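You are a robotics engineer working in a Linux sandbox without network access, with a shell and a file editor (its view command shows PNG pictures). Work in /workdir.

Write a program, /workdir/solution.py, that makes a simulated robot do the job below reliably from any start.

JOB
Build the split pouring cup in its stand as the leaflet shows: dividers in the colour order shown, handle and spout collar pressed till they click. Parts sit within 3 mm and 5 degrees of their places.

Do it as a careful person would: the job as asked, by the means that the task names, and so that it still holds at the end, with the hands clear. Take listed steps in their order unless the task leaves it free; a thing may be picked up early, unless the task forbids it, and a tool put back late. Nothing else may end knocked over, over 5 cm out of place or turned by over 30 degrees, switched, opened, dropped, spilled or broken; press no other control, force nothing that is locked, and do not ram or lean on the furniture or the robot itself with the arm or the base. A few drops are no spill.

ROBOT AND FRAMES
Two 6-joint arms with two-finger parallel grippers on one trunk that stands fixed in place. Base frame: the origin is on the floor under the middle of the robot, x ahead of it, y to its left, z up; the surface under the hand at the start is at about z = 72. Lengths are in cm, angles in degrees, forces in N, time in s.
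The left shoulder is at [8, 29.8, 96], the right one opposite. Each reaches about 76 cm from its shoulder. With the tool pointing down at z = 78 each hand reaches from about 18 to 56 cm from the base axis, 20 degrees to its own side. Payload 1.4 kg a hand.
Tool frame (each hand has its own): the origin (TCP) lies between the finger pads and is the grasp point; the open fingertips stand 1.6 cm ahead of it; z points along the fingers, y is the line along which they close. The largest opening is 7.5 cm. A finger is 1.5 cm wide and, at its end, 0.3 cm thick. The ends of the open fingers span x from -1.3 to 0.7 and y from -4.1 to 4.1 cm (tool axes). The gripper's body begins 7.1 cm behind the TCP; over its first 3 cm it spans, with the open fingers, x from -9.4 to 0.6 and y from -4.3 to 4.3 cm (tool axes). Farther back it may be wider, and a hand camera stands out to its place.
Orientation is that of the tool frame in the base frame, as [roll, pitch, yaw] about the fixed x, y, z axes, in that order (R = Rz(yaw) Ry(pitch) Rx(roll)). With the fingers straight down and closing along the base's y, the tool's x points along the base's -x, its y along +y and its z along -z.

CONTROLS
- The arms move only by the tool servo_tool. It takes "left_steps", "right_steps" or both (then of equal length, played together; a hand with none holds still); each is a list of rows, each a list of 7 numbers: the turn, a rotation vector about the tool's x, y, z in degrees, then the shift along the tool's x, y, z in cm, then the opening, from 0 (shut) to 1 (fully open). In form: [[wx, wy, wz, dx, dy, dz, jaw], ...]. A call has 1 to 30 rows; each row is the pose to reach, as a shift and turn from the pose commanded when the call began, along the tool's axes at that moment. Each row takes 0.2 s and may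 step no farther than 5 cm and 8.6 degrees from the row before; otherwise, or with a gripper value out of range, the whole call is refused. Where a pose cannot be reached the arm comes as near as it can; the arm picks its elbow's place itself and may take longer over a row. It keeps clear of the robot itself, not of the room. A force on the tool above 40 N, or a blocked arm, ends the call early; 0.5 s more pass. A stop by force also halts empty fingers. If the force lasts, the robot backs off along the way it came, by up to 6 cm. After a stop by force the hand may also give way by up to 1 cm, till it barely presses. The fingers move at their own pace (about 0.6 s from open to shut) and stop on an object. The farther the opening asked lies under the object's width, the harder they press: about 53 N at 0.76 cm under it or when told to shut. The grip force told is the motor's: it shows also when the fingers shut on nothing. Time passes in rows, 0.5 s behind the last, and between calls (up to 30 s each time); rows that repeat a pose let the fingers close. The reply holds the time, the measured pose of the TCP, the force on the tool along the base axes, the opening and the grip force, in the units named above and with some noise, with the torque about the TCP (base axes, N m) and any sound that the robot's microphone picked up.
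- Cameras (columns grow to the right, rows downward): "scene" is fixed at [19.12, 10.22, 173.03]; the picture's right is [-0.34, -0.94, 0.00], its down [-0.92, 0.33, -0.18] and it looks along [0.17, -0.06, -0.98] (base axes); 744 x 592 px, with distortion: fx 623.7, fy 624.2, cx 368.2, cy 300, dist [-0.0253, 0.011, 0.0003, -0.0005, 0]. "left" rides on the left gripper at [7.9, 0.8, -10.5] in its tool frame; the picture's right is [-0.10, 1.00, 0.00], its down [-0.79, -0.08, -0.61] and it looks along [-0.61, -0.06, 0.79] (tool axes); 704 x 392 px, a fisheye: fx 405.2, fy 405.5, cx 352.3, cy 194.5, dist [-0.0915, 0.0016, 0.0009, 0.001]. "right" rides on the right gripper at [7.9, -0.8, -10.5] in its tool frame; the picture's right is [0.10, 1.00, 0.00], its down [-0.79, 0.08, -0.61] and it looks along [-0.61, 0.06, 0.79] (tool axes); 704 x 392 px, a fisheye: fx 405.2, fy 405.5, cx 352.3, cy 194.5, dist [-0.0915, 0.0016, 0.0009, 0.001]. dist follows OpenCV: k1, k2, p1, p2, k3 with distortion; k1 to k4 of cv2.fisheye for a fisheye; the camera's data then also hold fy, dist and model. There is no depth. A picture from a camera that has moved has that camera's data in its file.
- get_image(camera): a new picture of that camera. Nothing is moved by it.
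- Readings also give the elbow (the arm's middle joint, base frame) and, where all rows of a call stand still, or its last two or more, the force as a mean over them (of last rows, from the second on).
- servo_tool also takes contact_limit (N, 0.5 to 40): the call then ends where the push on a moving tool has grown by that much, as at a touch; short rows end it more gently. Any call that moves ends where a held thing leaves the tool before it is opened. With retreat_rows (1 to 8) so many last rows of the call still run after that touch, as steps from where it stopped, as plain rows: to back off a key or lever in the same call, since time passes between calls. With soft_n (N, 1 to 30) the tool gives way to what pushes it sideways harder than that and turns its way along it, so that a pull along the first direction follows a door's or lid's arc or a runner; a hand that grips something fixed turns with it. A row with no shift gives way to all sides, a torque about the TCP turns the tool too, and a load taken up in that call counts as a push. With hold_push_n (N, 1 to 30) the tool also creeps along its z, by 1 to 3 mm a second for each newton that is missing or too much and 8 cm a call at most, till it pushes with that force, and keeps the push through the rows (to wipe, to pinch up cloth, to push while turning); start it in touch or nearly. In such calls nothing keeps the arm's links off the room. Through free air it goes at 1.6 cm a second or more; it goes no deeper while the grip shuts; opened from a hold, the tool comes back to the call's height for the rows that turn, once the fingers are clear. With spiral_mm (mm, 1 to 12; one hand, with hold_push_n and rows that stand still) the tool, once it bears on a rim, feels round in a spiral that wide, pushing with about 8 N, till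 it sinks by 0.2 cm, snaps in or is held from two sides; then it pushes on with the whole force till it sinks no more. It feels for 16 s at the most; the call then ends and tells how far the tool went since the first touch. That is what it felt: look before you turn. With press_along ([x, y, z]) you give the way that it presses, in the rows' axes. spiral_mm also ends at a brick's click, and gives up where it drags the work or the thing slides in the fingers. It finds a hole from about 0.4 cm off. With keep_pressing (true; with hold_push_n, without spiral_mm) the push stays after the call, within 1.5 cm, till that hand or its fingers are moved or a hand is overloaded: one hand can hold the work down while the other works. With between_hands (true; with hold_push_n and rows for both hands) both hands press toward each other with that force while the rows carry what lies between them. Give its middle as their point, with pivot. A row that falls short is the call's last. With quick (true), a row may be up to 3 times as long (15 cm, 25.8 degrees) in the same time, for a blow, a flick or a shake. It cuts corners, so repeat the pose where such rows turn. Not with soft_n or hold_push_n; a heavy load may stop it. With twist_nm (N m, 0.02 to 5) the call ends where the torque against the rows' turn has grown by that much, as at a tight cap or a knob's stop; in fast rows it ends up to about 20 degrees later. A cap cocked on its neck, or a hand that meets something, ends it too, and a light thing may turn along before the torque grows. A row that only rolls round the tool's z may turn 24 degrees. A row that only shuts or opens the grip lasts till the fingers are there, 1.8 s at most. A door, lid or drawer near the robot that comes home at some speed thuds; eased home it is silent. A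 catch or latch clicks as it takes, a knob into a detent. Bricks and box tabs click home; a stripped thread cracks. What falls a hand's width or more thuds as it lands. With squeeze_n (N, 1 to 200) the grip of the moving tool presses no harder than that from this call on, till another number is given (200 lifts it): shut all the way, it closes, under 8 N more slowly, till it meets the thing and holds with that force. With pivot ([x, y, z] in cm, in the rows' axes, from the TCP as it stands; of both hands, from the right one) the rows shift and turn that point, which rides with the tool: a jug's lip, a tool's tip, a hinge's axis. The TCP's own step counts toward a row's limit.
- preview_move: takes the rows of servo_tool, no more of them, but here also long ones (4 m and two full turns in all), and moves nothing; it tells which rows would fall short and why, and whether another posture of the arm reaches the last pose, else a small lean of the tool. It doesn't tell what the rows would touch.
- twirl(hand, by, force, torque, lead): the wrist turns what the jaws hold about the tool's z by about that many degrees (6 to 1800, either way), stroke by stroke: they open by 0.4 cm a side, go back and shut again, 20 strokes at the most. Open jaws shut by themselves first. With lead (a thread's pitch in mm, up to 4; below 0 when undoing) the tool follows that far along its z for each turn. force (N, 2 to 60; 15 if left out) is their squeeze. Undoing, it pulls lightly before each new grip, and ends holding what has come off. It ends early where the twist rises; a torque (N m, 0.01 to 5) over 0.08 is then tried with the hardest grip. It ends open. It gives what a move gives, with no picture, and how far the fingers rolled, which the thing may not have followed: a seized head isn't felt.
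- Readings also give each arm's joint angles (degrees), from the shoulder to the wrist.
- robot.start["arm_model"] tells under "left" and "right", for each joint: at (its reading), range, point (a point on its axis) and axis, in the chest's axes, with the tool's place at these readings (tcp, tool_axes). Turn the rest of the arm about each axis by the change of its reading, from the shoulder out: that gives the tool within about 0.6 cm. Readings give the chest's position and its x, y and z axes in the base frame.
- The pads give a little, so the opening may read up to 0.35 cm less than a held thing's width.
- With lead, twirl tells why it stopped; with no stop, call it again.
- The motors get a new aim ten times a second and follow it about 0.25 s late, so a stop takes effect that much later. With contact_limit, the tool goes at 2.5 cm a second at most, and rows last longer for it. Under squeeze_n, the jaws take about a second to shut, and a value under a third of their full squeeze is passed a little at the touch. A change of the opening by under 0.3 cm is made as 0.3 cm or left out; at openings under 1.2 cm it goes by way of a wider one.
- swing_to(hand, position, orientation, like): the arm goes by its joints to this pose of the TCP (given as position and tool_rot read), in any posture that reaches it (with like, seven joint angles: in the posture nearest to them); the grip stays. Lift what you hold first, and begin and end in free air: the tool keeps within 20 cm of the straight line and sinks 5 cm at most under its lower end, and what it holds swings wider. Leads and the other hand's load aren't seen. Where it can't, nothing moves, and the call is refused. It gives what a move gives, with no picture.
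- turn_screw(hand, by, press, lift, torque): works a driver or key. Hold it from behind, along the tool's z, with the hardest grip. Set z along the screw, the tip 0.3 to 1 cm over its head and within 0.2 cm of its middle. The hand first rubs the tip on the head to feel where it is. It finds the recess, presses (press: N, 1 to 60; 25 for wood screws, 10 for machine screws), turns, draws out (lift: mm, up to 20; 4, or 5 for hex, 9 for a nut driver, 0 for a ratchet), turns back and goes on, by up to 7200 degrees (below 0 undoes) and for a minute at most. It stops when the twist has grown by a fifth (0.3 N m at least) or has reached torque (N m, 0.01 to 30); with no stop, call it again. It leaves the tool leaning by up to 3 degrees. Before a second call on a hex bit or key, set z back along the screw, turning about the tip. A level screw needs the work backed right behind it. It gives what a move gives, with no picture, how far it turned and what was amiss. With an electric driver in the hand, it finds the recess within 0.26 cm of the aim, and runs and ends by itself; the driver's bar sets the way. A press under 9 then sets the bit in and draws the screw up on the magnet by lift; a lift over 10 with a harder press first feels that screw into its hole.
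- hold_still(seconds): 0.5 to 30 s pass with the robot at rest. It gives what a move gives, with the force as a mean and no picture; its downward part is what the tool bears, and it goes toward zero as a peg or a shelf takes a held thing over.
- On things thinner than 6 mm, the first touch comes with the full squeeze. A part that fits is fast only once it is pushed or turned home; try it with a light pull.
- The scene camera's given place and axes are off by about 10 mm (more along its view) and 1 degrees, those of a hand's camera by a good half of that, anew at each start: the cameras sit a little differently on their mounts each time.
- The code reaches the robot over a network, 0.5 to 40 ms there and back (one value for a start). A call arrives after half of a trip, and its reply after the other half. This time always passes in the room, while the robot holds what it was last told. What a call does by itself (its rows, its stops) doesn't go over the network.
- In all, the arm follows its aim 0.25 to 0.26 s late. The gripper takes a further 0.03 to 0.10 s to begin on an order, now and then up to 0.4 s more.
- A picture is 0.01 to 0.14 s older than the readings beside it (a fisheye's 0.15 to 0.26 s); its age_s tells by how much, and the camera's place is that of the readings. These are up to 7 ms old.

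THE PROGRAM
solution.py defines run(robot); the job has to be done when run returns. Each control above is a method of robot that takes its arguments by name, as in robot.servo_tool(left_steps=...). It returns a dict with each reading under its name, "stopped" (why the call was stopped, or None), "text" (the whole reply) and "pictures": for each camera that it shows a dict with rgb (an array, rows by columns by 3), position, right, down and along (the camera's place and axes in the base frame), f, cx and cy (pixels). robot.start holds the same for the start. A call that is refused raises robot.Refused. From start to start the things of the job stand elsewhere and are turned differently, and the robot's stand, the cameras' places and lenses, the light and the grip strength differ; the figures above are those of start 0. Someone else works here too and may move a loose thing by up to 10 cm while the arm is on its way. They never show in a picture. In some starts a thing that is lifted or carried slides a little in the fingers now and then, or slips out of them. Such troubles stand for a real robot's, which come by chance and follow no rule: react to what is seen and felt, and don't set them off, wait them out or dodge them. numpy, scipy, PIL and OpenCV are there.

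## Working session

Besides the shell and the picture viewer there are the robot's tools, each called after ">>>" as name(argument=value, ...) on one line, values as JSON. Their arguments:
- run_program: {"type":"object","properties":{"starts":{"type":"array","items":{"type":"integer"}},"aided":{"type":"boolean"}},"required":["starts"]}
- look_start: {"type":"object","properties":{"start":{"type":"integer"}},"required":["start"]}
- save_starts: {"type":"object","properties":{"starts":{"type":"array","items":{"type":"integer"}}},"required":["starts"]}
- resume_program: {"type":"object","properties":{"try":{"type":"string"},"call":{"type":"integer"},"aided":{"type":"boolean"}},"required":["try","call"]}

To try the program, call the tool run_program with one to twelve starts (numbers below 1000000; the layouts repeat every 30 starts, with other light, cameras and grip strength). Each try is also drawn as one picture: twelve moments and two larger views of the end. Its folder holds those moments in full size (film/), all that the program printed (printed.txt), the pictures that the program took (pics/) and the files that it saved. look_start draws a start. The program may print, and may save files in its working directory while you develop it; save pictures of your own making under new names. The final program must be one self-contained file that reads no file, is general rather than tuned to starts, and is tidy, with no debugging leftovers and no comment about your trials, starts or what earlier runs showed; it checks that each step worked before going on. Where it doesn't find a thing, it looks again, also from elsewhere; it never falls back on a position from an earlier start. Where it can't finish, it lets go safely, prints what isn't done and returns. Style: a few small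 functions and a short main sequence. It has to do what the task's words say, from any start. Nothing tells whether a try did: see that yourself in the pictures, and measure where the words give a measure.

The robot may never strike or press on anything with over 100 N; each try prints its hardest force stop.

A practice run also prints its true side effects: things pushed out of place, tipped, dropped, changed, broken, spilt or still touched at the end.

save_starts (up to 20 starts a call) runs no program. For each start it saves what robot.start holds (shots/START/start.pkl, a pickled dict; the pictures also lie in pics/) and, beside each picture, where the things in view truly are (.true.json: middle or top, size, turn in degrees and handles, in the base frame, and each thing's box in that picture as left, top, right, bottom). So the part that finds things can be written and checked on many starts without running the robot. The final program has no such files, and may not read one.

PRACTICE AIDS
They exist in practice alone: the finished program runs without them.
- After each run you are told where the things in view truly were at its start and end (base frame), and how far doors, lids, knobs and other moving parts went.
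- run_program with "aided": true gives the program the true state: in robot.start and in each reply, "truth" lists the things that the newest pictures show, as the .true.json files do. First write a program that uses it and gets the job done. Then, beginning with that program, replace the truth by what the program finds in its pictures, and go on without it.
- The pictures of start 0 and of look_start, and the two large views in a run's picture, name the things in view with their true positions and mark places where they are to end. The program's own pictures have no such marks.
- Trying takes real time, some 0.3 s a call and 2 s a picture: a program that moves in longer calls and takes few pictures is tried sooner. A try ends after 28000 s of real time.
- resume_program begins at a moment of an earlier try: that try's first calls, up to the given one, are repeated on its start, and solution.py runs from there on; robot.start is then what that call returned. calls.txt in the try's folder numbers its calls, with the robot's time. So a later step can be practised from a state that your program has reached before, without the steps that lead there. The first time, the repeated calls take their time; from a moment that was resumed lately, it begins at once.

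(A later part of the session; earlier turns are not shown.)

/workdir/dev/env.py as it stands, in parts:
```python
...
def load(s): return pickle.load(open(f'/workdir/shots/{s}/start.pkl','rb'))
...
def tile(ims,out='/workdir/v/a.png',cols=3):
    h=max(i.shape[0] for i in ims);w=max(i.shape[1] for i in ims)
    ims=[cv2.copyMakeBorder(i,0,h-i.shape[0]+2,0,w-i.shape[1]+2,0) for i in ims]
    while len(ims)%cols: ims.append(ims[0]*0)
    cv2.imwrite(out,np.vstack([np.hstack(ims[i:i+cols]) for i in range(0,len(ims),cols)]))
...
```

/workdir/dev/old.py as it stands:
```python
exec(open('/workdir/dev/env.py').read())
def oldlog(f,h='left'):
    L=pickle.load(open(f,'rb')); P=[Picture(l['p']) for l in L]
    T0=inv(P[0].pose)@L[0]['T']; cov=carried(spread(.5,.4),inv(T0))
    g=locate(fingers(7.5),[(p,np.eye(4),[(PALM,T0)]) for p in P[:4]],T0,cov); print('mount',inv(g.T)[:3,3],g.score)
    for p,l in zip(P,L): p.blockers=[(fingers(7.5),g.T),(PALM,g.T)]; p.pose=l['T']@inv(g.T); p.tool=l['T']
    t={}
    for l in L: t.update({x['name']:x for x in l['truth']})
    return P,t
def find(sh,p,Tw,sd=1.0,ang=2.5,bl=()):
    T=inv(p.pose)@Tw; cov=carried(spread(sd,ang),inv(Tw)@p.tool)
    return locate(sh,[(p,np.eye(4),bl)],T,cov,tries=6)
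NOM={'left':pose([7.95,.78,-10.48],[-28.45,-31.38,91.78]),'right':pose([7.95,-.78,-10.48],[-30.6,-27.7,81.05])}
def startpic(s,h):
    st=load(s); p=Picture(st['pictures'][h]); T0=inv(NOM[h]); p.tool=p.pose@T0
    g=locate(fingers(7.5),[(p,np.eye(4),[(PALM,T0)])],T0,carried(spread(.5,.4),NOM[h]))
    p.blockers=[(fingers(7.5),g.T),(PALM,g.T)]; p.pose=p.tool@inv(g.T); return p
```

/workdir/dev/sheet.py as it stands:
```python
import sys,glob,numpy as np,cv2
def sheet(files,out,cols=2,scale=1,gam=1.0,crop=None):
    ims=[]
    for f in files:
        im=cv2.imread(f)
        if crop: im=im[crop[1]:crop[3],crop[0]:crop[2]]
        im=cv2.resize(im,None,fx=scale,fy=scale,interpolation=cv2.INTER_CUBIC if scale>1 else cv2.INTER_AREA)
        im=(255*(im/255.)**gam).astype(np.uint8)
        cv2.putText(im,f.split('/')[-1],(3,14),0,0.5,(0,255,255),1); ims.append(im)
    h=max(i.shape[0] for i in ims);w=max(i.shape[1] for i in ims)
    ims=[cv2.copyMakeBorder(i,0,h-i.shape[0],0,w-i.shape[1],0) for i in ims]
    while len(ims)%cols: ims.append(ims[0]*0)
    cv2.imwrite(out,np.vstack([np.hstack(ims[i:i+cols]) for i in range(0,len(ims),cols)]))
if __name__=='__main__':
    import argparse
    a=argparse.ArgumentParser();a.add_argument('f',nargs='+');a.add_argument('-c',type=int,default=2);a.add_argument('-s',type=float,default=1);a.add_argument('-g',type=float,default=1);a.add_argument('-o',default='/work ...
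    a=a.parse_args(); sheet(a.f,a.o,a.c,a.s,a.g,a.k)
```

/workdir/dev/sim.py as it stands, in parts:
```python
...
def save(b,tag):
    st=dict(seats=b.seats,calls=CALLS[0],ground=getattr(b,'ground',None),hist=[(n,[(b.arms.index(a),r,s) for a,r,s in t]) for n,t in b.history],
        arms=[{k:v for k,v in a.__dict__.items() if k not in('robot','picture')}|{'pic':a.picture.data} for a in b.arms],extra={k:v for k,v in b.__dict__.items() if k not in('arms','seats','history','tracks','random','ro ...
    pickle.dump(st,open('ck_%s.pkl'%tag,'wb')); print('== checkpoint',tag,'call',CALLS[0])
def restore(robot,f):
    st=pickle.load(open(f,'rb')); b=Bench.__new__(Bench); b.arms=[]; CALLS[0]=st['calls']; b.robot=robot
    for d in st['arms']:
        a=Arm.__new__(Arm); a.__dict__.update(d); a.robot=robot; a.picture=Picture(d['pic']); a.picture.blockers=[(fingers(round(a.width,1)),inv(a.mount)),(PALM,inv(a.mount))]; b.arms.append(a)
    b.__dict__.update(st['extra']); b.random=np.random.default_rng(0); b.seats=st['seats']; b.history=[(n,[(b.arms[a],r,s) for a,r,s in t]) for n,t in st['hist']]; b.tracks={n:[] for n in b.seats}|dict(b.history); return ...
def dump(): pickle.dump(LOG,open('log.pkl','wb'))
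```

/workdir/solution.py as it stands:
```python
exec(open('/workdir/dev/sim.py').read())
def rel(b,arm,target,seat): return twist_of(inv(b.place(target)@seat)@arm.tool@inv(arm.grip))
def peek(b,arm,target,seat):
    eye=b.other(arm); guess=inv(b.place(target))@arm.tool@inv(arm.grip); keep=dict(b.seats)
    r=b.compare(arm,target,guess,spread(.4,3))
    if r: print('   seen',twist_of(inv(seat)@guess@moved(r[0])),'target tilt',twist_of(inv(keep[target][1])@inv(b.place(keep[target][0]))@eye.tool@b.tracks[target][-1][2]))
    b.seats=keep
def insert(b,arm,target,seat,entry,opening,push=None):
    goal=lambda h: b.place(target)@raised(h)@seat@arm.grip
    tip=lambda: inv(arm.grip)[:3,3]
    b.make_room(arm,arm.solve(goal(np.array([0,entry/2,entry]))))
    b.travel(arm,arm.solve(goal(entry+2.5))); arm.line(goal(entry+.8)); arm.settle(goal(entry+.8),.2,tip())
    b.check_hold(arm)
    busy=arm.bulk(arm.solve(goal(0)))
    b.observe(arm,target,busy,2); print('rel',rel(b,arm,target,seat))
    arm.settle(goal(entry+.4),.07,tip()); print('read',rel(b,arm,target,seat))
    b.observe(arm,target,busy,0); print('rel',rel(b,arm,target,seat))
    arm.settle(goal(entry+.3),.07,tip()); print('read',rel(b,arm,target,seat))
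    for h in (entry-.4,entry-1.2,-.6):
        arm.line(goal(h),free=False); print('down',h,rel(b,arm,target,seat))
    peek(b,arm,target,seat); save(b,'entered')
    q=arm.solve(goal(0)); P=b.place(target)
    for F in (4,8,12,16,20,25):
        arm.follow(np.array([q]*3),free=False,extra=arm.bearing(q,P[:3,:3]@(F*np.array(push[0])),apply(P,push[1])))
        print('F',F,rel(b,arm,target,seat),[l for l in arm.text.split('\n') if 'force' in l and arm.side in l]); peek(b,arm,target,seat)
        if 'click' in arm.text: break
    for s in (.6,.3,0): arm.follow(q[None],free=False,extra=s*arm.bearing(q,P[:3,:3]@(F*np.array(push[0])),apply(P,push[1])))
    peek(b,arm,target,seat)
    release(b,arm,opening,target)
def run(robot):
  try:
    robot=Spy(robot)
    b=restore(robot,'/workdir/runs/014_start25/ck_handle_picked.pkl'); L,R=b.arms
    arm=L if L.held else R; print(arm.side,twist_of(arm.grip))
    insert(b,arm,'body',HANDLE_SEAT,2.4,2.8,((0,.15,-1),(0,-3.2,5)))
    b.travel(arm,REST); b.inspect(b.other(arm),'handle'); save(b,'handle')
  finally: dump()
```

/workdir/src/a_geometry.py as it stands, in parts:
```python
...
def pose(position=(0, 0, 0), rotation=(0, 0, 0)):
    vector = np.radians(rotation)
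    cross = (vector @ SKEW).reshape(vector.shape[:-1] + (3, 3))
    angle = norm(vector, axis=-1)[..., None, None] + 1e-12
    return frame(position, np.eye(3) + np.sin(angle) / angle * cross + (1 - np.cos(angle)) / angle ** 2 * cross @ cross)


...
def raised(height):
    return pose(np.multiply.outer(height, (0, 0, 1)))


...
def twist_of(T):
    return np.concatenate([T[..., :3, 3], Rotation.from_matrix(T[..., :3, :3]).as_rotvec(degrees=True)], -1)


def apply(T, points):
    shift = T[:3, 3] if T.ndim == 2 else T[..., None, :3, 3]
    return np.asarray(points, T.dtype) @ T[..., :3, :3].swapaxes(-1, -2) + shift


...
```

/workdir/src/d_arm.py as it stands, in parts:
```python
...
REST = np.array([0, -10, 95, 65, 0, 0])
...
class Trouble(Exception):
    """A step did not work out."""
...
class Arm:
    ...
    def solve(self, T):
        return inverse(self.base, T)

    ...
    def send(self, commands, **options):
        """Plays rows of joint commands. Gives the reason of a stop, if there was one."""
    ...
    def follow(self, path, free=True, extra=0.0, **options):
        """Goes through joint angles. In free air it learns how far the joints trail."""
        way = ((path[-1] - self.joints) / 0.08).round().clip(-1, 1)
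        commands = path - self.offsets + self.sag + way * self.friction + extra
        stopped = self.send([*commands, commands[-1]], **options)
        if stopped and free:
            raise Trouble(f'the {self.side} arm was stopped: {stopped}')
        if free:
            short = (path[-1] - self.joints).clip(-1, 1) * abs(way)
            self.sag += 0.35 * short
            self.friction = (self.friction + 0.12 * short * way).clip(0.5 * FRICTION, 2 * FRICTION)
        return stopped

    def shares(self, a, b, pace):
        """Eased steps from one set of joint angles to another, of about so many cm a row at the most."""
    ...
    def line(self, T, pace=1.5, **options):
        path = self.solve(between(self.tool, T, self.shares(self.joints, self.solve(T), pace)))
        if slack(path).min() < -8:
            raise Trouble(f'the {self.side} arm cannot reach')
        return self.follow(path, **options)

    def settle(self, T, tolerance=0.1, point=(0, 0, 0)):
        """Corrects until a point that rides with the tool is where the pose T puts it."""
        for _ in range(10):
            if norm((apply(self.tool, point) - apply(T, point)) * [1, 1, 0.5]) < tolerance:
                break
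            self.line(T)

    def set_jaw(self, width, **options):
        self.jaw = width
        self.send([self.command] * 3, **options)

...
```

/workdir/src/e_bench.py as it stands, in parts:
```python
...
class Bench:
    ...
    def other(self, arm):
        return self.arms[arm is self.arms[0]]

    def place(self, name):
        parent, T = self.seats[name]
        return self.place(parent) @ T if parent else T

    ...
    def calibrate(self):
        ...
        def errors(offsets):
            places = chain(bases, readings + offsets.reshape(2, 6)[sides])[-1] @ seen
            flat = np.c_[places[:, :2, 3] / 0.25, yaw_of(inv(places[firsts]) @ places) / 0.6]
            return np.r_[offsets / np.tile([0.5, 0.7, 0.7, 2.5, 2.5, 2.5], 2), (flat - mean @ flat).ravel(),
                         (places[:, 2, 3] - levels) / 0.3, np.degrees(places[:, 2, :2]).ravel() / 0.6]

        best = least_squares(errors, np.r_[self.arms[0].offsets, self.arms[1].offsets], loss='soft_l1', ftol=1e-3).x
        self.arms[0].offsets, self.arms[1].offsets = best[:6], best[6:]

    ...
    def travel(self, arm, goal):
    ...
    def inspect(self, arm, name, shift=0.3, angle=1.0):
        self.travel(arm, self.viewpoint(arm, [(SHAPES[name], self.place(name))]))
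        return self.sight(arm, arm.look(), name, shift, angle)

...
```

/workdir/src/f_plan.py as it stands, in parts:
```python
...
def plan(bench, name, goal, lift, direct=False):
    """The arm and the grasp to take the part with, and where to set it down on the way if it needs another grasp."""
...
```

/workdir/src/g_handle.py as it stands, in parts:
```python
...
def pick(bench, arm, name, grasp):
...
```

View /workdir/runs/018_start25/film.png

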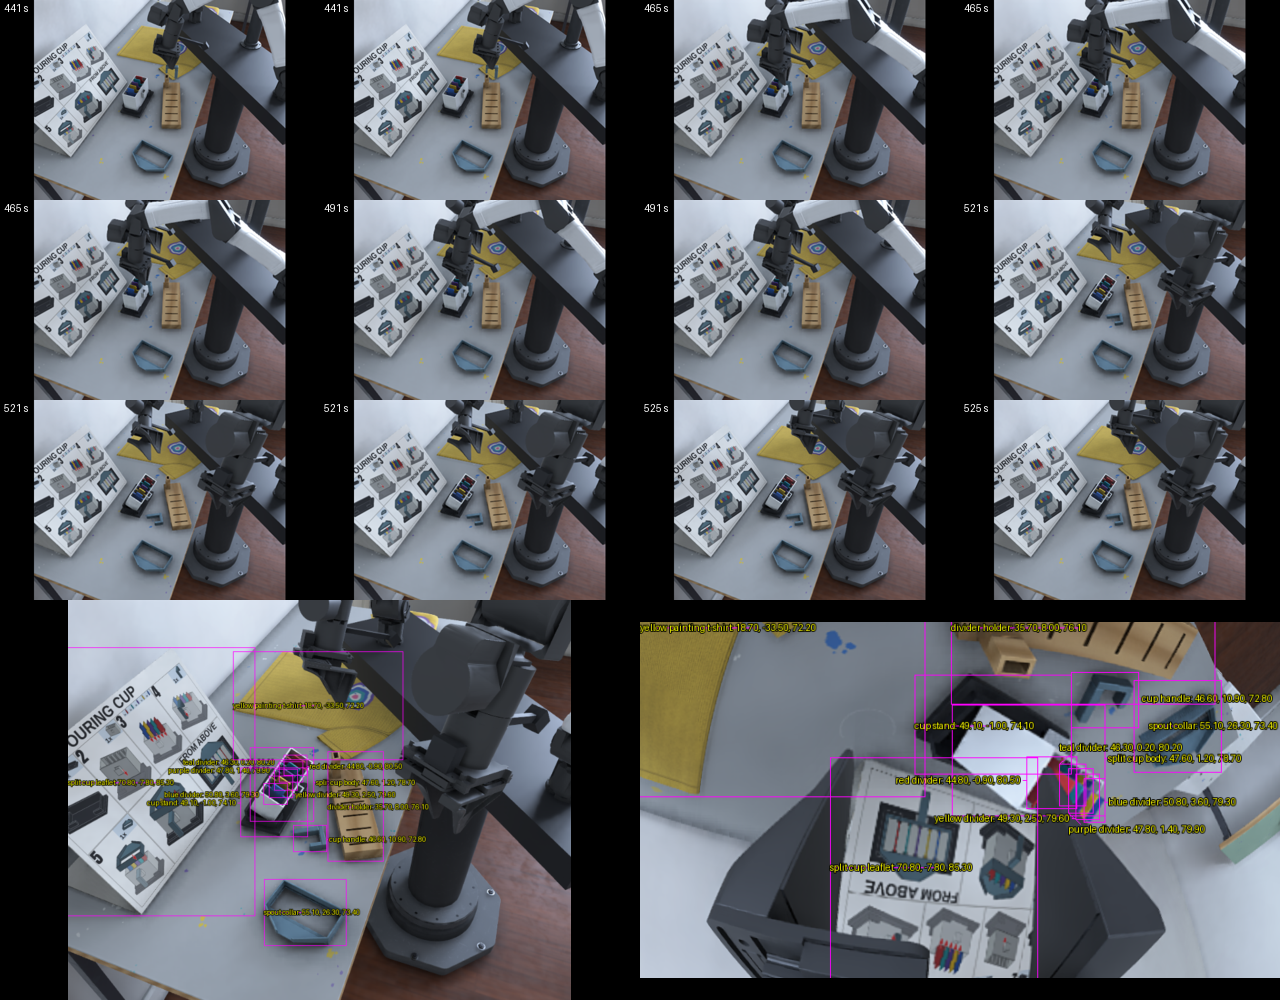

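```bash
cd /workdir; ls runs/018_start25/film runs/018_start25/pics | head -40; python3 dev/sheet.py runs/018_start25/film/02*.png runs/018_start25/film/05*.png $(ls runs/018_start25/pics/*.png | head -5) -c 3 -g 0.7
```

```text
runs/018_start25/film:
00_441s.png
01_441s.png
02_465s.png
03_465s.png
04_465s.png
05_491s.png
06_491s.png
07_521s.png
08_521s.png
09_521s.png
10_525s.png
11_525s.png

runs/018_start25/pics:
338_left.json
338_left.png
352_left.json
352_left.png
354_right.json
354_right.png
356_right.json
356_right.png
368_right.json
368_right.png
383_right.json
383_right.png
385_right.json
385_right.png
387_right.json
387_right.png
389_right.json
389_right.png
391_right.json
391_right.png
393_right.json
393_right.png
395_right.json
395_right.png
399_right.json
```

View /workdir/v/a.png

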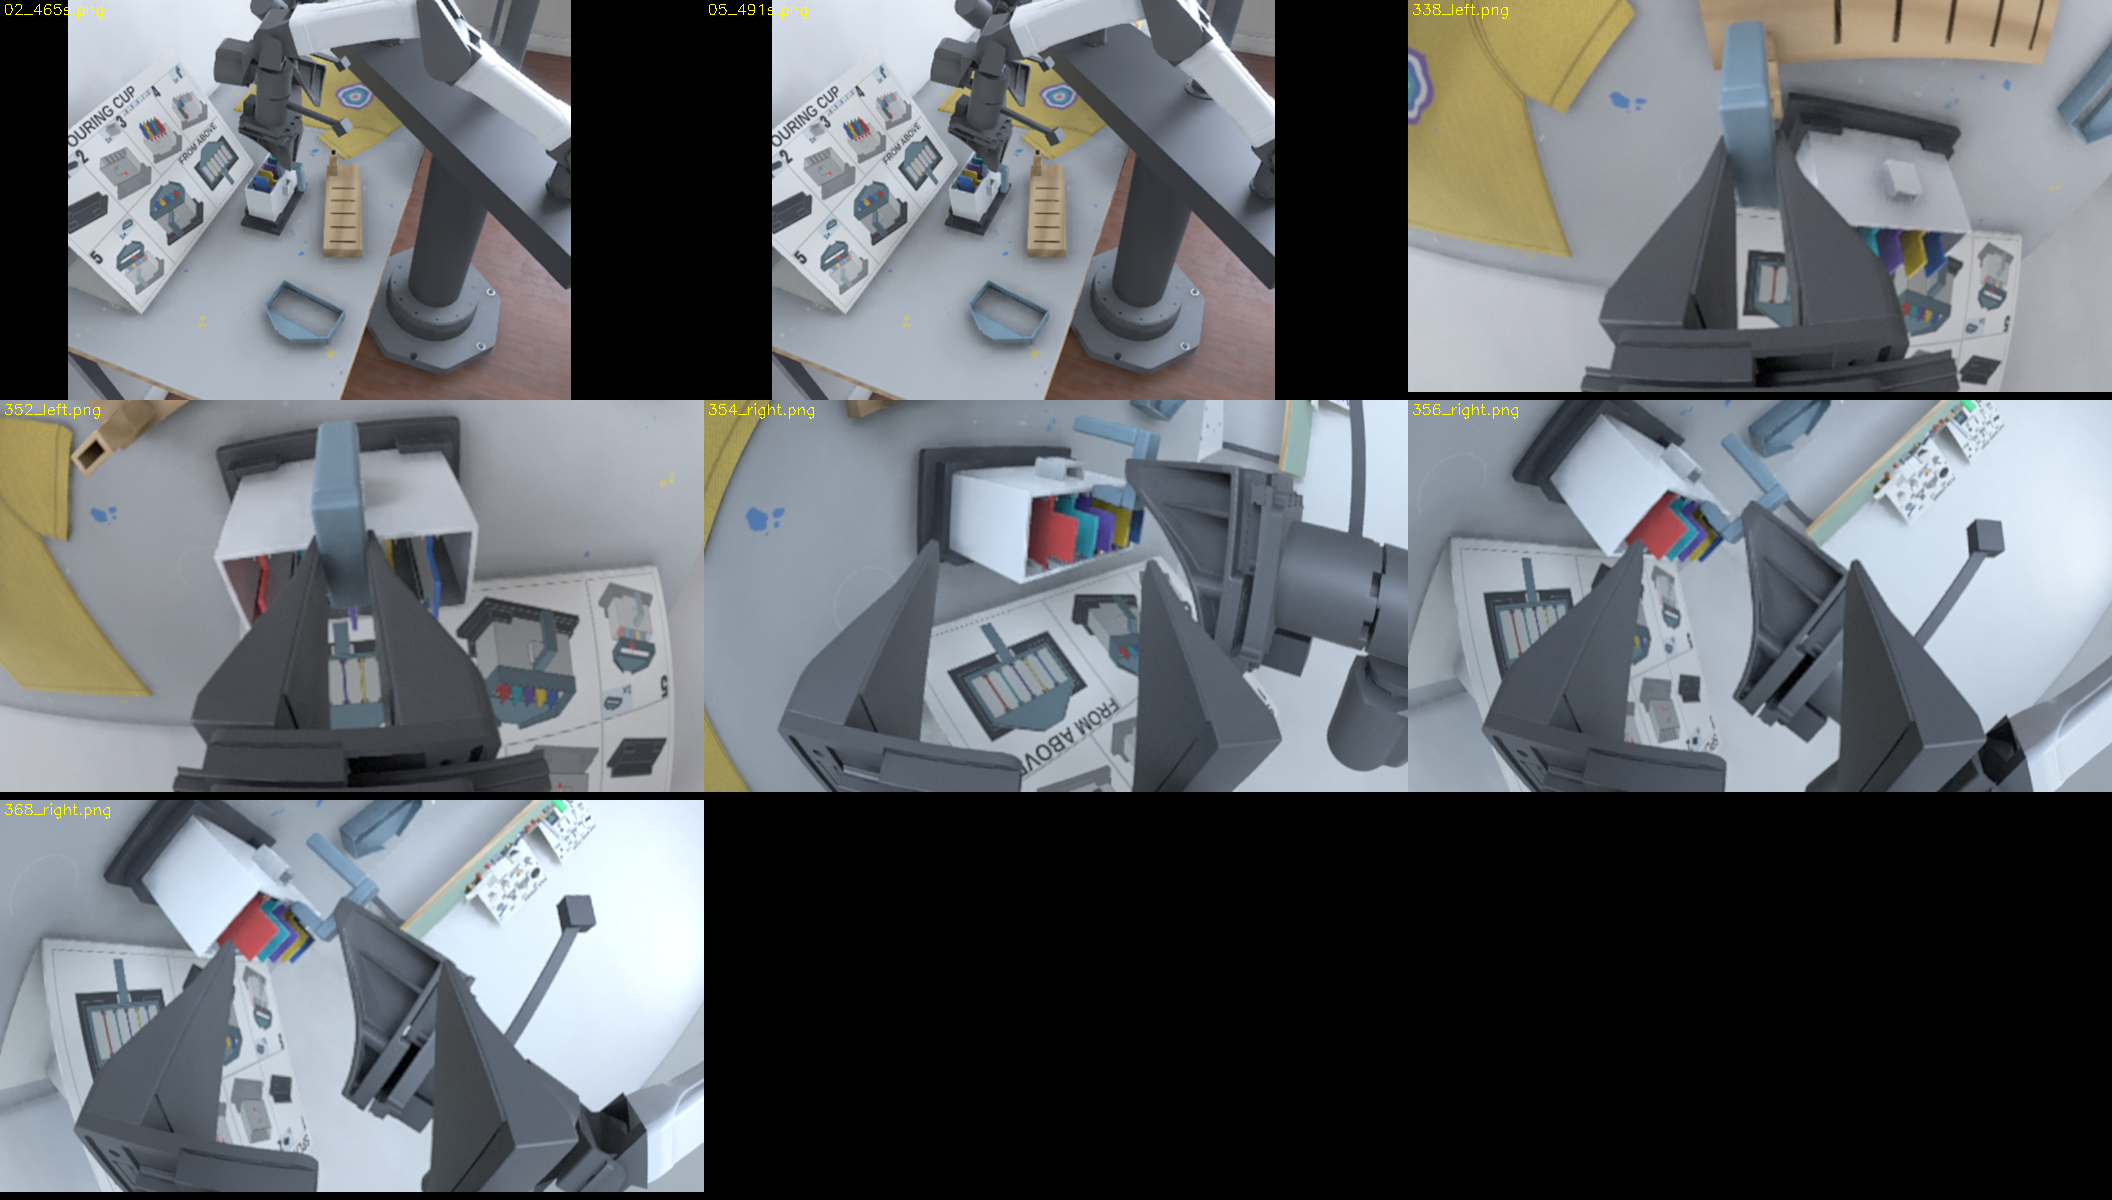

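```bash
cd /workdir; for f in 356 368 383 385 391; do python3 -c "
import json; d=json.load(open('runs/018_start25/pics/${f}_right.json')); print({k:d[k] for k in d if k in ('position','along','age_s')})"; done; python3 - <<'E'
import pickle,numpy as np
np.set_printoptions(precision=2,suppress=True)
for f in ['012_start25/ck_blue','014_start25/ck_dividers','014_start25/ck_handle_picked','016_start25/ck_collar_picked','018_start25/ck_entered']:
    st=pickle.load(open('/workdir/runs/'+f+'.pkl','rb'))
    for a in st['arms']: print(f,a['side'],'sag',a['sag'],'fr',a['friction'],'off',a['offsets'])
E
sed -n 300,336p runs/018_start25/calls.txt | tr '\n' ';'
```

```text
{'position': [27.04, -14.31, 91.05], 'along': [0.8296, 0.5562, -0.0493], 'age_s': 0.21}
{'position': [26.97, -14.3, 91.07], 'along': [0.829, 0.557, -0.0493], 'age_s': 0.233}
{'position': [26.97, -14.35, 91.04], 'along': [0.8299, 0.5557, -0.05], 'age_s': 0.227}
{'position': [26.98, -14.35, 91.04], 'along': [0.83, 0.5555, -0.05], 'age_s': 0.219}
{'position': [26.99, -14.39, 91.02], 'along': [0.83, 0.5556, -0.0499], 'age_s': 0.21}
012_start25/ck_blue left sag [-0.03 -0.26 -0.22  0.03 -0.02 -0.02] fr [0.14 0.82 0.41 0.28 0.38 0.31] off [ 0.89  0.23  0.49  2.98 -0.83  1.66]
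012_start25/ck_blue right sag [-0.05  0.03 -0.38  0.2   0.19  0.05] fr [0.22 0.65 0.51 0.42 0.33 0.45] off [-0.7   0.37  0.8   2.18  0.69  0.78]
014_start25/ck_dividers left sag [ 0.06 -0.45  0.33 -0.14 -0.1  -0.04] fr [0.17 0.86 0.51 0.32 0.28 0.35] off [ 0.92  0.18  0.44  3.05 -0.84  1.71]
014_start25/ck_dividers right sag [ 0.07 -0.02 -0.13  0.12  0.03 -0.  ] fr [0.18 0.6  0.45 0.46 0.38 0.35] off [-0.79 -0.04  0.26  3.16  0.78  1.04]
014_start25/ck_handle_picked left sag [ 0.05 -0.09 -0.15 -0.02 -0.1  -0.06] fr [0.2  0.75 0.51 0.4  0.28 0.31] off [ 0.92  0.18  0.44  3.05 -0.84  1.71]
014_start25/ck_handle_picked right sag [ 0.04  0.09  0.03 -0.04 -0.02 -0.05] fr [0.24 0.64 0.4  0.54 0.36 0.36] off [-0.79 -0.04  0.26  3.16  0.78  1.04]
016_start25/ck_collar_picked left sag [ 0.07 -0.1  -0.37  0.26 -0.02 -0.02] fr [0.23 0.91 0.45 0.3  0.44 0.46] off [ 0.87  0.2   0.33  3.24 -0.82  1.98]
016_start25/ck_collar_picked right sag [ 0.03  0.13 -0.15  0.09  0.08  0.07] fr [0.2  0.55 0.46 0.45 0.36 0.38] off [-0.72 -0.05  0.27  3.17  0.8   1.1 ]
018_start25/ck_entered left sag [ 0.18 10.11  4.55 -2.95  1.13 -0.21] fr [0.12 1.5  0.9  1.   0.56 0.28] off [-9.79 -0.46  1.47  3.09 -1.02  1.74]
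018_start25/ck_entered right sag [ 0.03  0.03 -0.03  0.02  0.11  0.08] fr [0.24 0.62 0.38 0.52 0.41 0.42] off [0.14 0.31 0.07 3.3  0.99 1.25]
300 450.3 s servo_tool;301 451.2 s servo_tool;302 452.2 s servo_tool;303 453.1 s servo_tool;304 454.0 s servo_tool;305 455.0 s servo_tool;306 456.0 s servo_tool;307 456.0 s get_image;308 460.8 s servo_tool;309 460.8 s get_image;310 464.6 s servo_tool;311 464.6 s get_image;312 466.2 s servo_tool;313 467.4 s servo_tool;314 468.5 s servo_tool;315 469.6 s servo_tool;316 470.8 s servo_tool;317 471.9 s servo_tool;318 473.0 s servo_tool;319 474.1 s servo_tool;320 475.3 s servo_tool;321 476.4 s servo_tool;322 476.4 s get_image;323 478.0 s servo_tool;324 478.9 s servo_tool;325 479.9 s servo_tool;326 480.8 s servo_tool;327 481.7 s servo_tool;328 482.6 s servo_tool;329 483.6 s servo_tool;330 484.5 s servo_tool;331 485.4 s servo_tool;332 486.4 s servo_tool;333 487.3 s servo_tool;334 489.0 s servo_tool;335 490.7 s servo_tool;336 490.7 s get_image;
```

```bash
cd /workdir; python3 - <<'E'
s=open('src/d_arm.py').read()
s=s.replace('''        if stopped and free:
            raise Trouble(f'the {self.side} arm was stopped: {stopped}')
        if free:
            short = (path[-1] - self.joints).clip(-1, 1) * abs(way)
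            self.sag += 0.35 * short
''','''        if free:
            short = (path[-1] - self.joints) * abs(way)
            if stopped or abs(short).max() > 3:
                self.send([self.reading + self.sag])
                raise Trouble(f'the {self.side} arm was held up')
            self.sag = (self.sag + 0.35 * short).clip(-1, 1)
''')
s=s.replace('''        for _ in range(10):
            if norm((apply(self.tool, point) - apply(T, point)) * [1, 1, 0.5]) < tolerance:
                break
            self.line(T)
''','''        for _ in range(10):
            self.line(T)
            error = norm((apply(self.tool, point) - apply(T, point)) * [1, 1, 0.5])
            if error < tolerance:
                return
        if error > 0.4:
            raise Trouble(f'the {self.side} arm does not get to its place')
''')
open('src/d_arm.py','w').write(s)
s=open('src/e_bench.py').read()
s=s.replace('''            return np.r_[offsets / np.tile([0.5, 0.7, 0.7, 2.5, 2.5, 2.5], 2), (flat - mean @ flat).ravel(),
                         (places[:, 2, 3] - levels) / 0.3, np.degrees(places[:, 2, :2]).ravel() / 0.6]

        best = least_squares(errors, np.r_[self.arms[0].offsets, self.arms[1].offsets], loss='soft_l1', ftol=1e-3).x
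''','''            misses = np.c_[flat - mean @ flat, (places[:, 2, 3] - levels) / 0.3, np.degrees(places[:, 2, :2]) / 0.6]
            return np.r_[offsets / np.tile([0.5, 0.7, 0.7, 2.5, 2.5, 2.5], 2), np.arcsinh(misses).ravel()]

        best = least_squares(errors, np.r_[self.arms[0].offsets, self.arms[1].offsets], ftol=1e-3).x
''')
open('src/e_bench.py','w').write(s)
s=open('dev/sim.py').read()
s=s.replace("b.tracks={n:[] for n in b.seats}|dict(b.history)","b.tracks={n:[] for n in b.seats}|{n:t for n,t in b.history if n in b.seats and not b.seats[n][0]}")
open('dev/sim.py','w').write(s)
s=open('solution.py').read()
s=s.replace("goal=lambda h: b.place(target)@raised(h)@seat@arm.grip","goal=lambda h,y=0: b.place(target)@pose((0,y*aside,0))@raised(h)@seat@arm.grip")
s=s.replace("push=None):","push=None,aside=0):")
s=s.replace("b.travel(arm,arm.solve(goal(entry+2.5))); arm.line(goal(entry+.8)); arm.settle(goal(entry+.8),.2,tip())","b.travel(arm,arm.solve(goal(entry+2.5,1))); arm.settle(goal(entry+.8,1),.2,tip())")
s=s.replace("arm.settle(goal(entry+.4),.07,tip())","arm.settle(goal(entry+.5,.2),.07,tip())")
s=s.replace("(0,-3.2,5)))","(0,-3.2,5)),-1.2)")
s=s.replace("    peek(b,arm,target,seat); save(b,'entered')","    peek(b,arm,target,seat); save(b,'entered')\n    if rel(b,arm,target,seat)[2]>entry-.6: return")
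s=s.replace("if 'click' in arm.text: break","if 'click' in arm.text or 'stopped' in arm.text: break")
s=s.replace("    b.travel(arm,REST); b.inspect","    if not arm.held: b.travel(arm,REST); b.inspect")
open('solution.py','w').write(s)
E
```

```text
(no output)
```

>>> resume_program(try="014_start25", call=293)

```text
start 25: the program ran to its end; ended at 501 s after 46 calls; force stops 0; side effects: none; picture: runs/019_start25/film.png
truly, at the start (base frame, cm): split cup body middle [62.3, 11.1, 76.2], turned -75.0 degrees; blue divider middle [40.2, 13.1, 77.5], turned -116.0 degrees; yellow divider middle [37.1, 6.6, 77.5], turned -116.0 degrees; purple divider middle [35.6, 3.4, 77.5], turned -116.0 degrees; teal divider middle [41.8, 16.3, 77.5], turned -116.0 degrees; red divider middle [38.7, 9.8, 77.5], turned -116.0 degrees; cup handle middle [33.6, -0.9, 78.1], turned -116.0 degrees; spout collar middle [55.1, 26.3, 73.4], turned -56.0 degrees; divider holder middle [37.6, 7.5, 76.1], turned -116.0 degrees; cup stand middle [49.1, -1.0, 74.1], turned -135.0 degrees; yellow painting t-shirt middle [18.7, -33.5, 72.2], its own corners (two of the hem, then the upper outer ends) [[23.3, -61.6, 72.2], [46.8, -38.1, 72.2], [28.4, -7.5, 72.3], [-7.3, -43.2, 72.3]], the middle of its top edge [4.3, -19.2, 72.2], 100% lying open
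truly, at the end (base frame, cm): split cup body middle [48.8, -0.6, 77.4], turned -135.0 degrees; blue divider middle [52.0, 1.6, 78.5], turned -135.0 degrees; yellow divider middle [50.6, 0.3, 78.5], turned -135.0 degrees; purple divider middle [49.3, -1.1, 78.5], turned -135.0 degrees; teal divider middle [48.0, -2.4, 78.5], turned -135.0 degrees; red divider middle [46.5, -3.7, 78.5], turned -135.0 degrees; cup handle middle [45.5, 2.7, 77.8], turned -135.0 degrees; spout collar middle [55.1, 26.3, 73.4], turned -56.0 degrees; divider holder middle [37.3, 6.7, 76.1], turned -117.0 degrees; cup stand middle [49.1, -1.0, 74.1], turned -135.0 degrees; split cup leaflet middle [70.8, -7.8, 85.3], turned -137.0 degrees; yellow painting t-shirt middle [18.7, -33.5, 72.2], its own corners (two of the hem, then the upper outer ends) [[23.3, -61.6, 72.2], [46.8, -38.1, 72.2], [28.4, -7.5, 72.3], [-7.3, -43.2, 72.3]], the middle of its top edge [4.3, -19.2, 72.2], 100% lying open
 -0.04  0.07] ['left_contact_force: [1.7, -1.4, 3.6]', 'left_mean force: [2.87, -2.35, 3.34]', 'left_grip_force: 58.8']
   f009 body 115 0.69 [-0.06 -0.26 -0.03  0.03  0.37  0.62]
   f010 handle 84 0.44 [ 0.09  0.04  0.05 -0.72  1.22 -1.08]
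   seen [ 0.08 -0.02  0.14 -0.72  1.18 -1.  ] target tilt [-0.06 -0.26 -0.03  0.03  0.37  0.62]
F 8 [ 0.11 -0.08 -0.09 -0.2  -0.23 -0.07] ['left_contact_force: [-3.3, 2.6, 7.4]', 'left_mean force: [-4.08, 2.73, 7.04]', 'left_grip_force: 59.1']
   f011 body 116 0.74 [-0.05 -0.26 -0.06  0.02  0.19  0.69]
   f012 handle 74 0.45 [-0.08  0.05  0.18 -0.64  1.5  -1.05]
   seen [ 0.03 -0.03  0.09 -0.84  1.27 -1.12] target tilt [-0.05 -0.26 -0.06  0.02  0.19  0.69]
F 12 [ 0.15 -0.07 -0.09 -0.2  -0.13 -0.15] ['left_contact_force: [0.9, -0.6, 9.5]', 'left_mean force: [1.12, -1.07, 9.02]', 'left_grip_force: 59.3']
   f013 body 116 0.74 [-0.05 -0.26 -0.07  0.03  0.33  0.66]
   f014 handle 86 0.47 [-0.07  0.04  0.19 -0.43  1.11 -1.33]
   seen [ 0.07 -0.02  0.1  -0.63  0.97 -1.48] target tilt [-0.05 -0.26 -0.07  0.03  0.33  0.66]
   <323> heard: snap
F 16 [ 0.14 -0.12 -0.3  -0.2  -0.33 -0.1 ] ['left_contact_force: [-0.6, -0.5, 12.5]', 'left_mean force: [-0.74, 1.2, 12.35]', 'left_grip_force: 58.6']
   f015 body 112 0.72 [-0.03 -0.26 -0.1  -0.01  0.28  0.67]
   f016 handle 72 0.44 [-0.23  0.05  0.31  0.12  1.19  0.65]
   seen [-0.09 -0.07  0.01 -0.08  0.86  0.55] target tilt [-0.03 -0.26 -0.1  -0.01  0.28  0.67]
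F 20 [ 0.25 -0.16 -0.36 -0.31 -0.42 -0.22] ['left_contact_force: [-4.5, 2.3, 14.6]', 'left_mean force: [-3.44, 3.06, 13.4]', 'left_grip_force: 58.8']
   f017 body 111 0.73 [-0.01 -0.25 -0.12  0.02  0.17  0.6 ]
   f018 handle 83 0.48 [-0.18  0.1   0.38  0.17  1.47 -1.19]
   seen [ 0.06 -0.05  0.01 -0.12  1.04 -1.41] target tilt [-0.01 -0.25 -0.12  0.02  0.17  0.6 ]
F 25 [ 0.26 -0.17 -0.47 -0.32 -0.61 -0.06] ['left_contact_force: [-2.4, 2.1, 18.7]', 'left_mean force: [-2.18, 1.67, 18.83]', 'left_grip_force: 59.3']
   f019 body 110 0.73 [-0.02 -0.25 -0.15  0.04  0.2   0.59]
   f020 handle 80 0.49 [-0.3   0.13  0.36  0.06  0.97 -1.7 ]
   seen [-0.04 -0.04 -0.11 -0.24  0.35 -1.77] target tilt [-0.02 -0.25 -0.15  0.04  0.2   0.59]
   f021 body 112 0.71 [ 0.   -0.25 -0.17  0.07  0.11  0.6 ]
   f022 handle 91 0.49 [-0.02 -0.01  0.08  0.07  1.54 -1.25]
   seen [ 0.14 -0.06  0.09  0.07  1.21 -1.34] target tilt [ 0.   -0.25 -0.17  0.07  0.11  0.6 ]
   f023 handle 95 0.41 [-0.22 -0.15  0.38 -0.64  1.15  0.89]
== checkpoint handle call 339
```

```bash
cd /workdir; cat runs/019_start25/printed.txt | cut -c1-230
```

```text
left [   0.03   -1.78    4.15 -123.35  124.83    9.25]
   f000 handle 77 0.42 [ 0.01  0.29 -0.19 -3.94  0.53 -0.18]
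   f001 body 186 0.74 [ 0.32 -0.33 -0.1   0.17 -0.18  0.69]
   f002 handle 101 0.43 [-0.33  0.1   0.13 -2.16 -0.18 -0.55]
   f003 body 191 0.74 [ 0.04  0.14  0.07  0.32  0.22 -0.3 ]
   f004 handle 88 0.44 [-0.44  0.08  0.1  -1.81  1.24 -0.12]
rel [-0.23 -0.88  3.09 -5.8   0.7  -0.72]
read [-0.06 -0.28  2.93 -0.04 -0.04  0.07]
   f005 body 152 0.75 [-0.11 -0.21  0.07  0.05  0.11  0.56]
   f006 handle 98 0.45 [-0.03 -0.06 -0.11 -0.27  0.47 -0.39]
rel [-0.05 -0.34  2.85 -0.18  0.15 -0.08]
read [ 0.03 -0.05  2.65 -0.1  -0.23  0.13]
down 2.0 [ 0.09 -0.08  1.95 -0.09 -0.05 -0.23]
down 1.2 [ 0.02 -0.1   1.11  0.01  0.05 -0.1 ]
down -0.6 [ 0.08 -0.05  0.02 -0.2  -0.13  0.05]
   f007 body 117 0.72 [-0.08 -0.26 -0.04 -0.14  0.28  0.55]
   f008 handle 78 0.45 [-0.1  -0.    0.12 -0.15  1.42  0.15]
   seen [-0.02 -0.06  0.14 -0.35  1.29  0.19] target tilt [-0.08 -0.26 -0.04 -0.14  0.28  0.55]
== checkpoint entered call 316
F 4 [-0.   -0.06  0.09  0.   -0.04  0.07] ['left_contact_force: [1.7, -1.4, 3.6]', 'left_mean force: [2.87, -2.35, 3.34]', 'left_grip_force: 58.8']
   f009 body 115 0.69 [-0.06 -0.26 -0.03  0.03  0.37  0.62]
   f010 handle 84 0.44 [ 0.09  0.04  0.05 -0.72  1.22 -1.08]
   seen [ 0.08 -0.02  0.14 -0.72  1.18 -1.  ] target tilt [-0.06 -0.26 -0.03  0.03  0.37  0.62]
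F 8 [ 0.11 -0.08 -0.09 -0.2  -0.23 -0.07] ['left_contact_force: [-3.3, 2.6, 7.4]', 'left_mean force: [-4.08, 2.73, 7.04]', 'left_grip_force: 59.1']
   f011 body 116 0.74 [-0.05 -0.26 -0.06  0.02  0.19  0.69]
   f012 handle 74 0.45 [-0.08  0.05  0.18 -0.64  1.5  -1.05]
   seen [ 0.03 -0.03  0.09 -0.84  1.27 -1.12] target tilt [-0.05 -0.26 -0.06  0.02  0.19  0.69]
F 12 [ 0.15 -0.07 -0.09 -0.2  -0.13 -0.15] ['left_contact_force: [0.9, -0.6, 9.5]', 'left_mean force: [1.12, -1.07, 9.02]', 'left_grip_force: 59.3']
   f013 body 116 0.74 [-0.05 -0.26 -0.07  0.03  0.33  0.66]
   f014 handle 86 0.47 [-0.07  0.04  0.19 -0.43  1.11 -1.33]
   seen [ 0.07 -0.02  0.1  -0.63  0.97 -1.48] target tilt [-0.05 -0.26 -0.07  0.03  0.33  0.66]
   <323> heard: snap
F 16 [ 0.14 -0.12 -0.3  -0.2  -0.33 -0.1 ] ['left_contact_force: [-0.6, -0.5, 12.5]', 'left_mean force: [-0.74, 1.2, 12.35]', 'left_grip_force: 58.6']
   f015 body 112 0.72 [-0.03 -0.26 -0.1  -0.01  0.28  0.67]
   f016 handle 72 0.44 [-0.23  0.05  0.31  0.12  1.19  0.65]
   seen [-0.09 -0.07  0.01 -0.08  0.86  0.55] target tilt [-0.03 -0.26 -0.1  -0.01  0.28  0.67]
F 20 [ 0.25 -0.16 -0.36 -0.31 -0.42 -0.22] ['left_contact_force: [-4.5, 2.3, 14.6]', 'left_mean force: [-3.44, 3.06, 13.4]', 'left_grip_force: 58.8']
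   f017 body 111 0.73 [-0.01 -0.25 -0.12  0.02  0.17  0.6 ]
   f018 handle 83 0.48 [-0.18  0.1   0.38  0.17  1.47 -1.19]
   seen [ 0.06 -0.05  0.01 -0.12  1.04 -1.41] target tilt [-0.01 -0.25 -0.12  0.02  0.17  0.6 ]
F 25 [ 0.26 -0.17 -0.47 -0.32 -0.61 -0.06] ['left_contact_force: [-2.4, 2.1, 18.7]', 'left_mean force: [-2.18, 1.67, 18.83]', 'left_grip_force: 59.3']
   f019 body 110 0.73 [-0.02 -0.25 -0.15  0.04  0.2   0.59]
   f020 handle 80 0.49 [-0.3   0.13  0.36  0.06  0.97 -1.7 ]
   seen [-0.04 -0.04 -0.11 -0.24  0.35 -1.77] target tilt [-0.02 -0.25 -0.15  0.04  0.2   0.59]
   f021 body 112 0.71 [ 0.   -0.25 -0.17  0.07  0.11  0.6 ]
   f022 handle 91 0.49 [-0.02 -0.01  0.08  0.07  1.54 -1.25]
   seen [ 0.14 -0.06  0.09  0.07  1.21 -1.34] target tilt [ 0.   -0.25 -0.17  0.07  0.11  0.6 ]
   f023 handle 95 0.41 [-0.22 -0.15  0.38 -0.64  1.15  0.89]
== checkpoint handle call 339
```

```bash
cd /workdir; python3 - <<'E'
s=open('solution.py').read()
a=s.index("    b=restore("); b=s.index("  finally")
s=s[:a]+'''    b=restore(robot,'/workdir/runs/019_start25/ck_handle.pkl'); L,R=b.arms
    arm,g,st=plan(b,'collar',b.place('body')@COLLAR_SEAT,4.5,True); print(arm.side,twist_of(g.T))
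    pick(b,arm,'collar',g); save(b,'collar_picked')
    insert(b,arm,'body',COLLAR_SEAT,.8,g.opening,((0,0,-1),g.T[:3,3]*[.9,.9,1]+[0,0,7.7]))
    if not arm.held: b.travel(arm,REST); b.inspect(b.other(arm),'collar'); save(b,'collar')
'''+s[b:]
s=s.replace("if 'click' in arm.text","if 'snap' in arm.text")
s=s.replace("goal(entry+2.5,1)","goal(entry+3.5,1)").replace("if rel(b,arm,target,seat)[2]>entry-.6: return","if rel(b,arm,target,seat)[2]>entry-.3: return")
open('solution.py','w').write(s)
E
```

```text
(no output)
```

>>> resume_program(try="019_start25", call=339)

```text
start 25: the program crashed; ended at 513 s after 4 calls; force stops 0; side effects: none; picture: runs/020_start25/film.png
truly, at the start (base frame, cm): split cup body middle [62.3, 11.1, 76.2], turned -75.0 degrees; blue divider middle [40.2, 13.1, 77.5], turned -116.0 degrees; yellow divider middle [37.1, 6.6, 77.5], turned -116.0 degrees; purple divider middle [35.6, 3.4, 77.5], turned -116.0 degrees; teal divider middle [41.8, 16.3, 77.5], turned -116.0 degrees; red divider middle [38.7, 9.8, 77.5], turned -116.0 degrees; cup handle middle [33.6, -0.9, 78.1], turned -116.0 degrees; spout collar middle [55.1, 26.3, 73.4], turned -56.0 degrees; divider holder middle [37.6, 7.5, 76.1], turned -116.0 degrees; cup stand middle [49.1, -1.0, 74.1], turned -135.0 degrees; yellow painting t-shirt middle [18.7, -33.5, 72.2], its own corners (two of the hem, then the upper outer ends) [[23.3, -61.6, 72.2], [46.8, -38.1, 72.2], [28.4, -7.5, 72.3], [-7.3, -43.2, 72.3]], the middle of its top edge [4.3, -19.2, 72.2], 100% lying open
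truly, at the end (base frame, cm): split cup body middle [48.8, -0.6, 77.4], turned -135.0 degrees; blue divider middle [52.0, 1.6, 78.5], turned -135.0 degrees; yellow divider middle [50.6, 0.3, 78.5], turned -135.0 degrees; purple divider middle [49.3, -1.1, 78.5], turned -135.0 degrees; teal divider middle [48.0, -2.4, 78.5], turned -135.0 degrees; red divider middle [46.5, -3.7, 78.5], turned -135.0 degrees; cup handle middle [45.5, 2.7, 77.8], turned -135.0 degrees; spout collar middle [54.2, 19.0, 73.4], turned -57.0 degrees; cup stand middle [49.1, -1.0, 74.1], turned -135.0 degrees; divider holder middle [37.3, 6.7, 76.1], turned -117.0 degrees; split cup leaflet middle [70.8, -7.8, 85.3], turned -137.0 degrees; yellow painting t-shirt middle [18.7, -33.5, 72.2], its own corners (two of the hem, then the upper outer ends) [[23.3, -61.6, 72.2], [46.8, -38.1, 72.2], [28.4, -7.5, 72.3], [-7.3, -43.2, 72.3]], the middle of its top edge [4.3, -19.2, 72.2], 100% lying open
left [   6.13    0.22    2.93 -116.4   116.4    20.53]
   f000 collar 34 0.07 [ 2.3   0.81 -0.39  0.26 -1.34 -2.58]
Traceback (most recent call last):
  File "solution.py", line 36, in run
    pick(b,arm,'collar',g); save(b,'collar_picked')
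    ~~~~^^^^^^^^^^^^^^^^^^
  File "/workdir/src/g_handle.py", line 8, in pick
    raise Trouble(f'the {name} is not where it was')
<run_path>.Trouble: the collar is not where it was
```

```bash
cd /workdir; python3 dev/sheet.py runs/020_start25/film/0[0369]*.png runs/020_start25/film/11*.png $(ls runs/020_start25/pics/*.png | tail -1) -c 3 -s .8 -o v/b.png; python3 dev/sheet.py $(for s in 0 2 5 7 10 11 12 17 23 28; do echo shots/$s/pics/000_left.png shots/$s/pics/000_right.png; done) -c 4 -s .7; cat dev/t_search.py dev/t_s2.py
```

```text
exec(open('/workdir/dev/old.py').read())
OFF={'body':('split cup body',[0,.65,-4.25]),'collar':('spout collar',[0,-1.6,-1.4]),'stand':('cup stand',[0,0,-2.1]),'holder':('divider holder',[0,0,-4.1])}
for s in map(int,sys.argv[1:]):
    t=true(s)
    for h in ('left','right'):
        p=startpic(s,h); out=[]
        for n,(k,o) in OFF.items():
            if k not in t: continue
            sh=RACK if n=='holder' else SHAPES[n]; W=truthT(t[k])@pose(o); t0=time.time()
            F=search(sh,(p,inv(p.pose),()),(58,10),32); ok=[norm(twist_of(inv(W)@f.T)/[5,5,5,15,15,15])<1 for f in F]
            g=[f for f,o in zip(F,ok) if o]; b=[f for f,o in zip(F,ok) if not o]; vis=len(p.visible(sh,inv(p.pose)@W))
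            out.append('%s v%3d %s|%s %.0fs'%(n[:4],vis,'%3d %.2f'%(g[0].support,g[0].score) if g else '  -     ','%3d %.2f'%(b[0].support,b[0].score) if b else '  -     ',time.time()-t0))
        print('%2d'%s,h[0],'  '.join(out),flush=True)
exec(open('/workdir/dev/old.py').read())
OFF={'body':('split cup body',[0,.65,-4.25]),'collar':('spout collar',[0,-1.6,-1.4]),'stand':('cup stand',[0,0,-2.1]),'holder':('divider holder',[0,0,-4.1])}
ims=[]
for s,h,n in ((2,'left','body'),(7,'left','body'),(8,'left','body'),(0,'left','body'),(6,'left','stand'),(7,'left','stand'),(12,'right','collar'),(5,'right','collar'),(13,'left','stand')):
    p=startpic(s,h); k,o=OFF[n]; W=truthT(true(s)[k])@pose(o); sh=SHAPES[n]
    F=[f for f in search(sh,(p,inv(p.pose),()),(58,10),32) if norm(twist_of(inv(W)@f.T)/[5,5,5,15,15,15])>1]
    ims.append(overlay(p,[(sh,inv(p.pose)@F[0].T)],bx=(0,0,704,392),size=(630,400),text='%d %s %s'%(s,n,twist_of(inv(W)@F[0].T).round())))
tile(ims)
```

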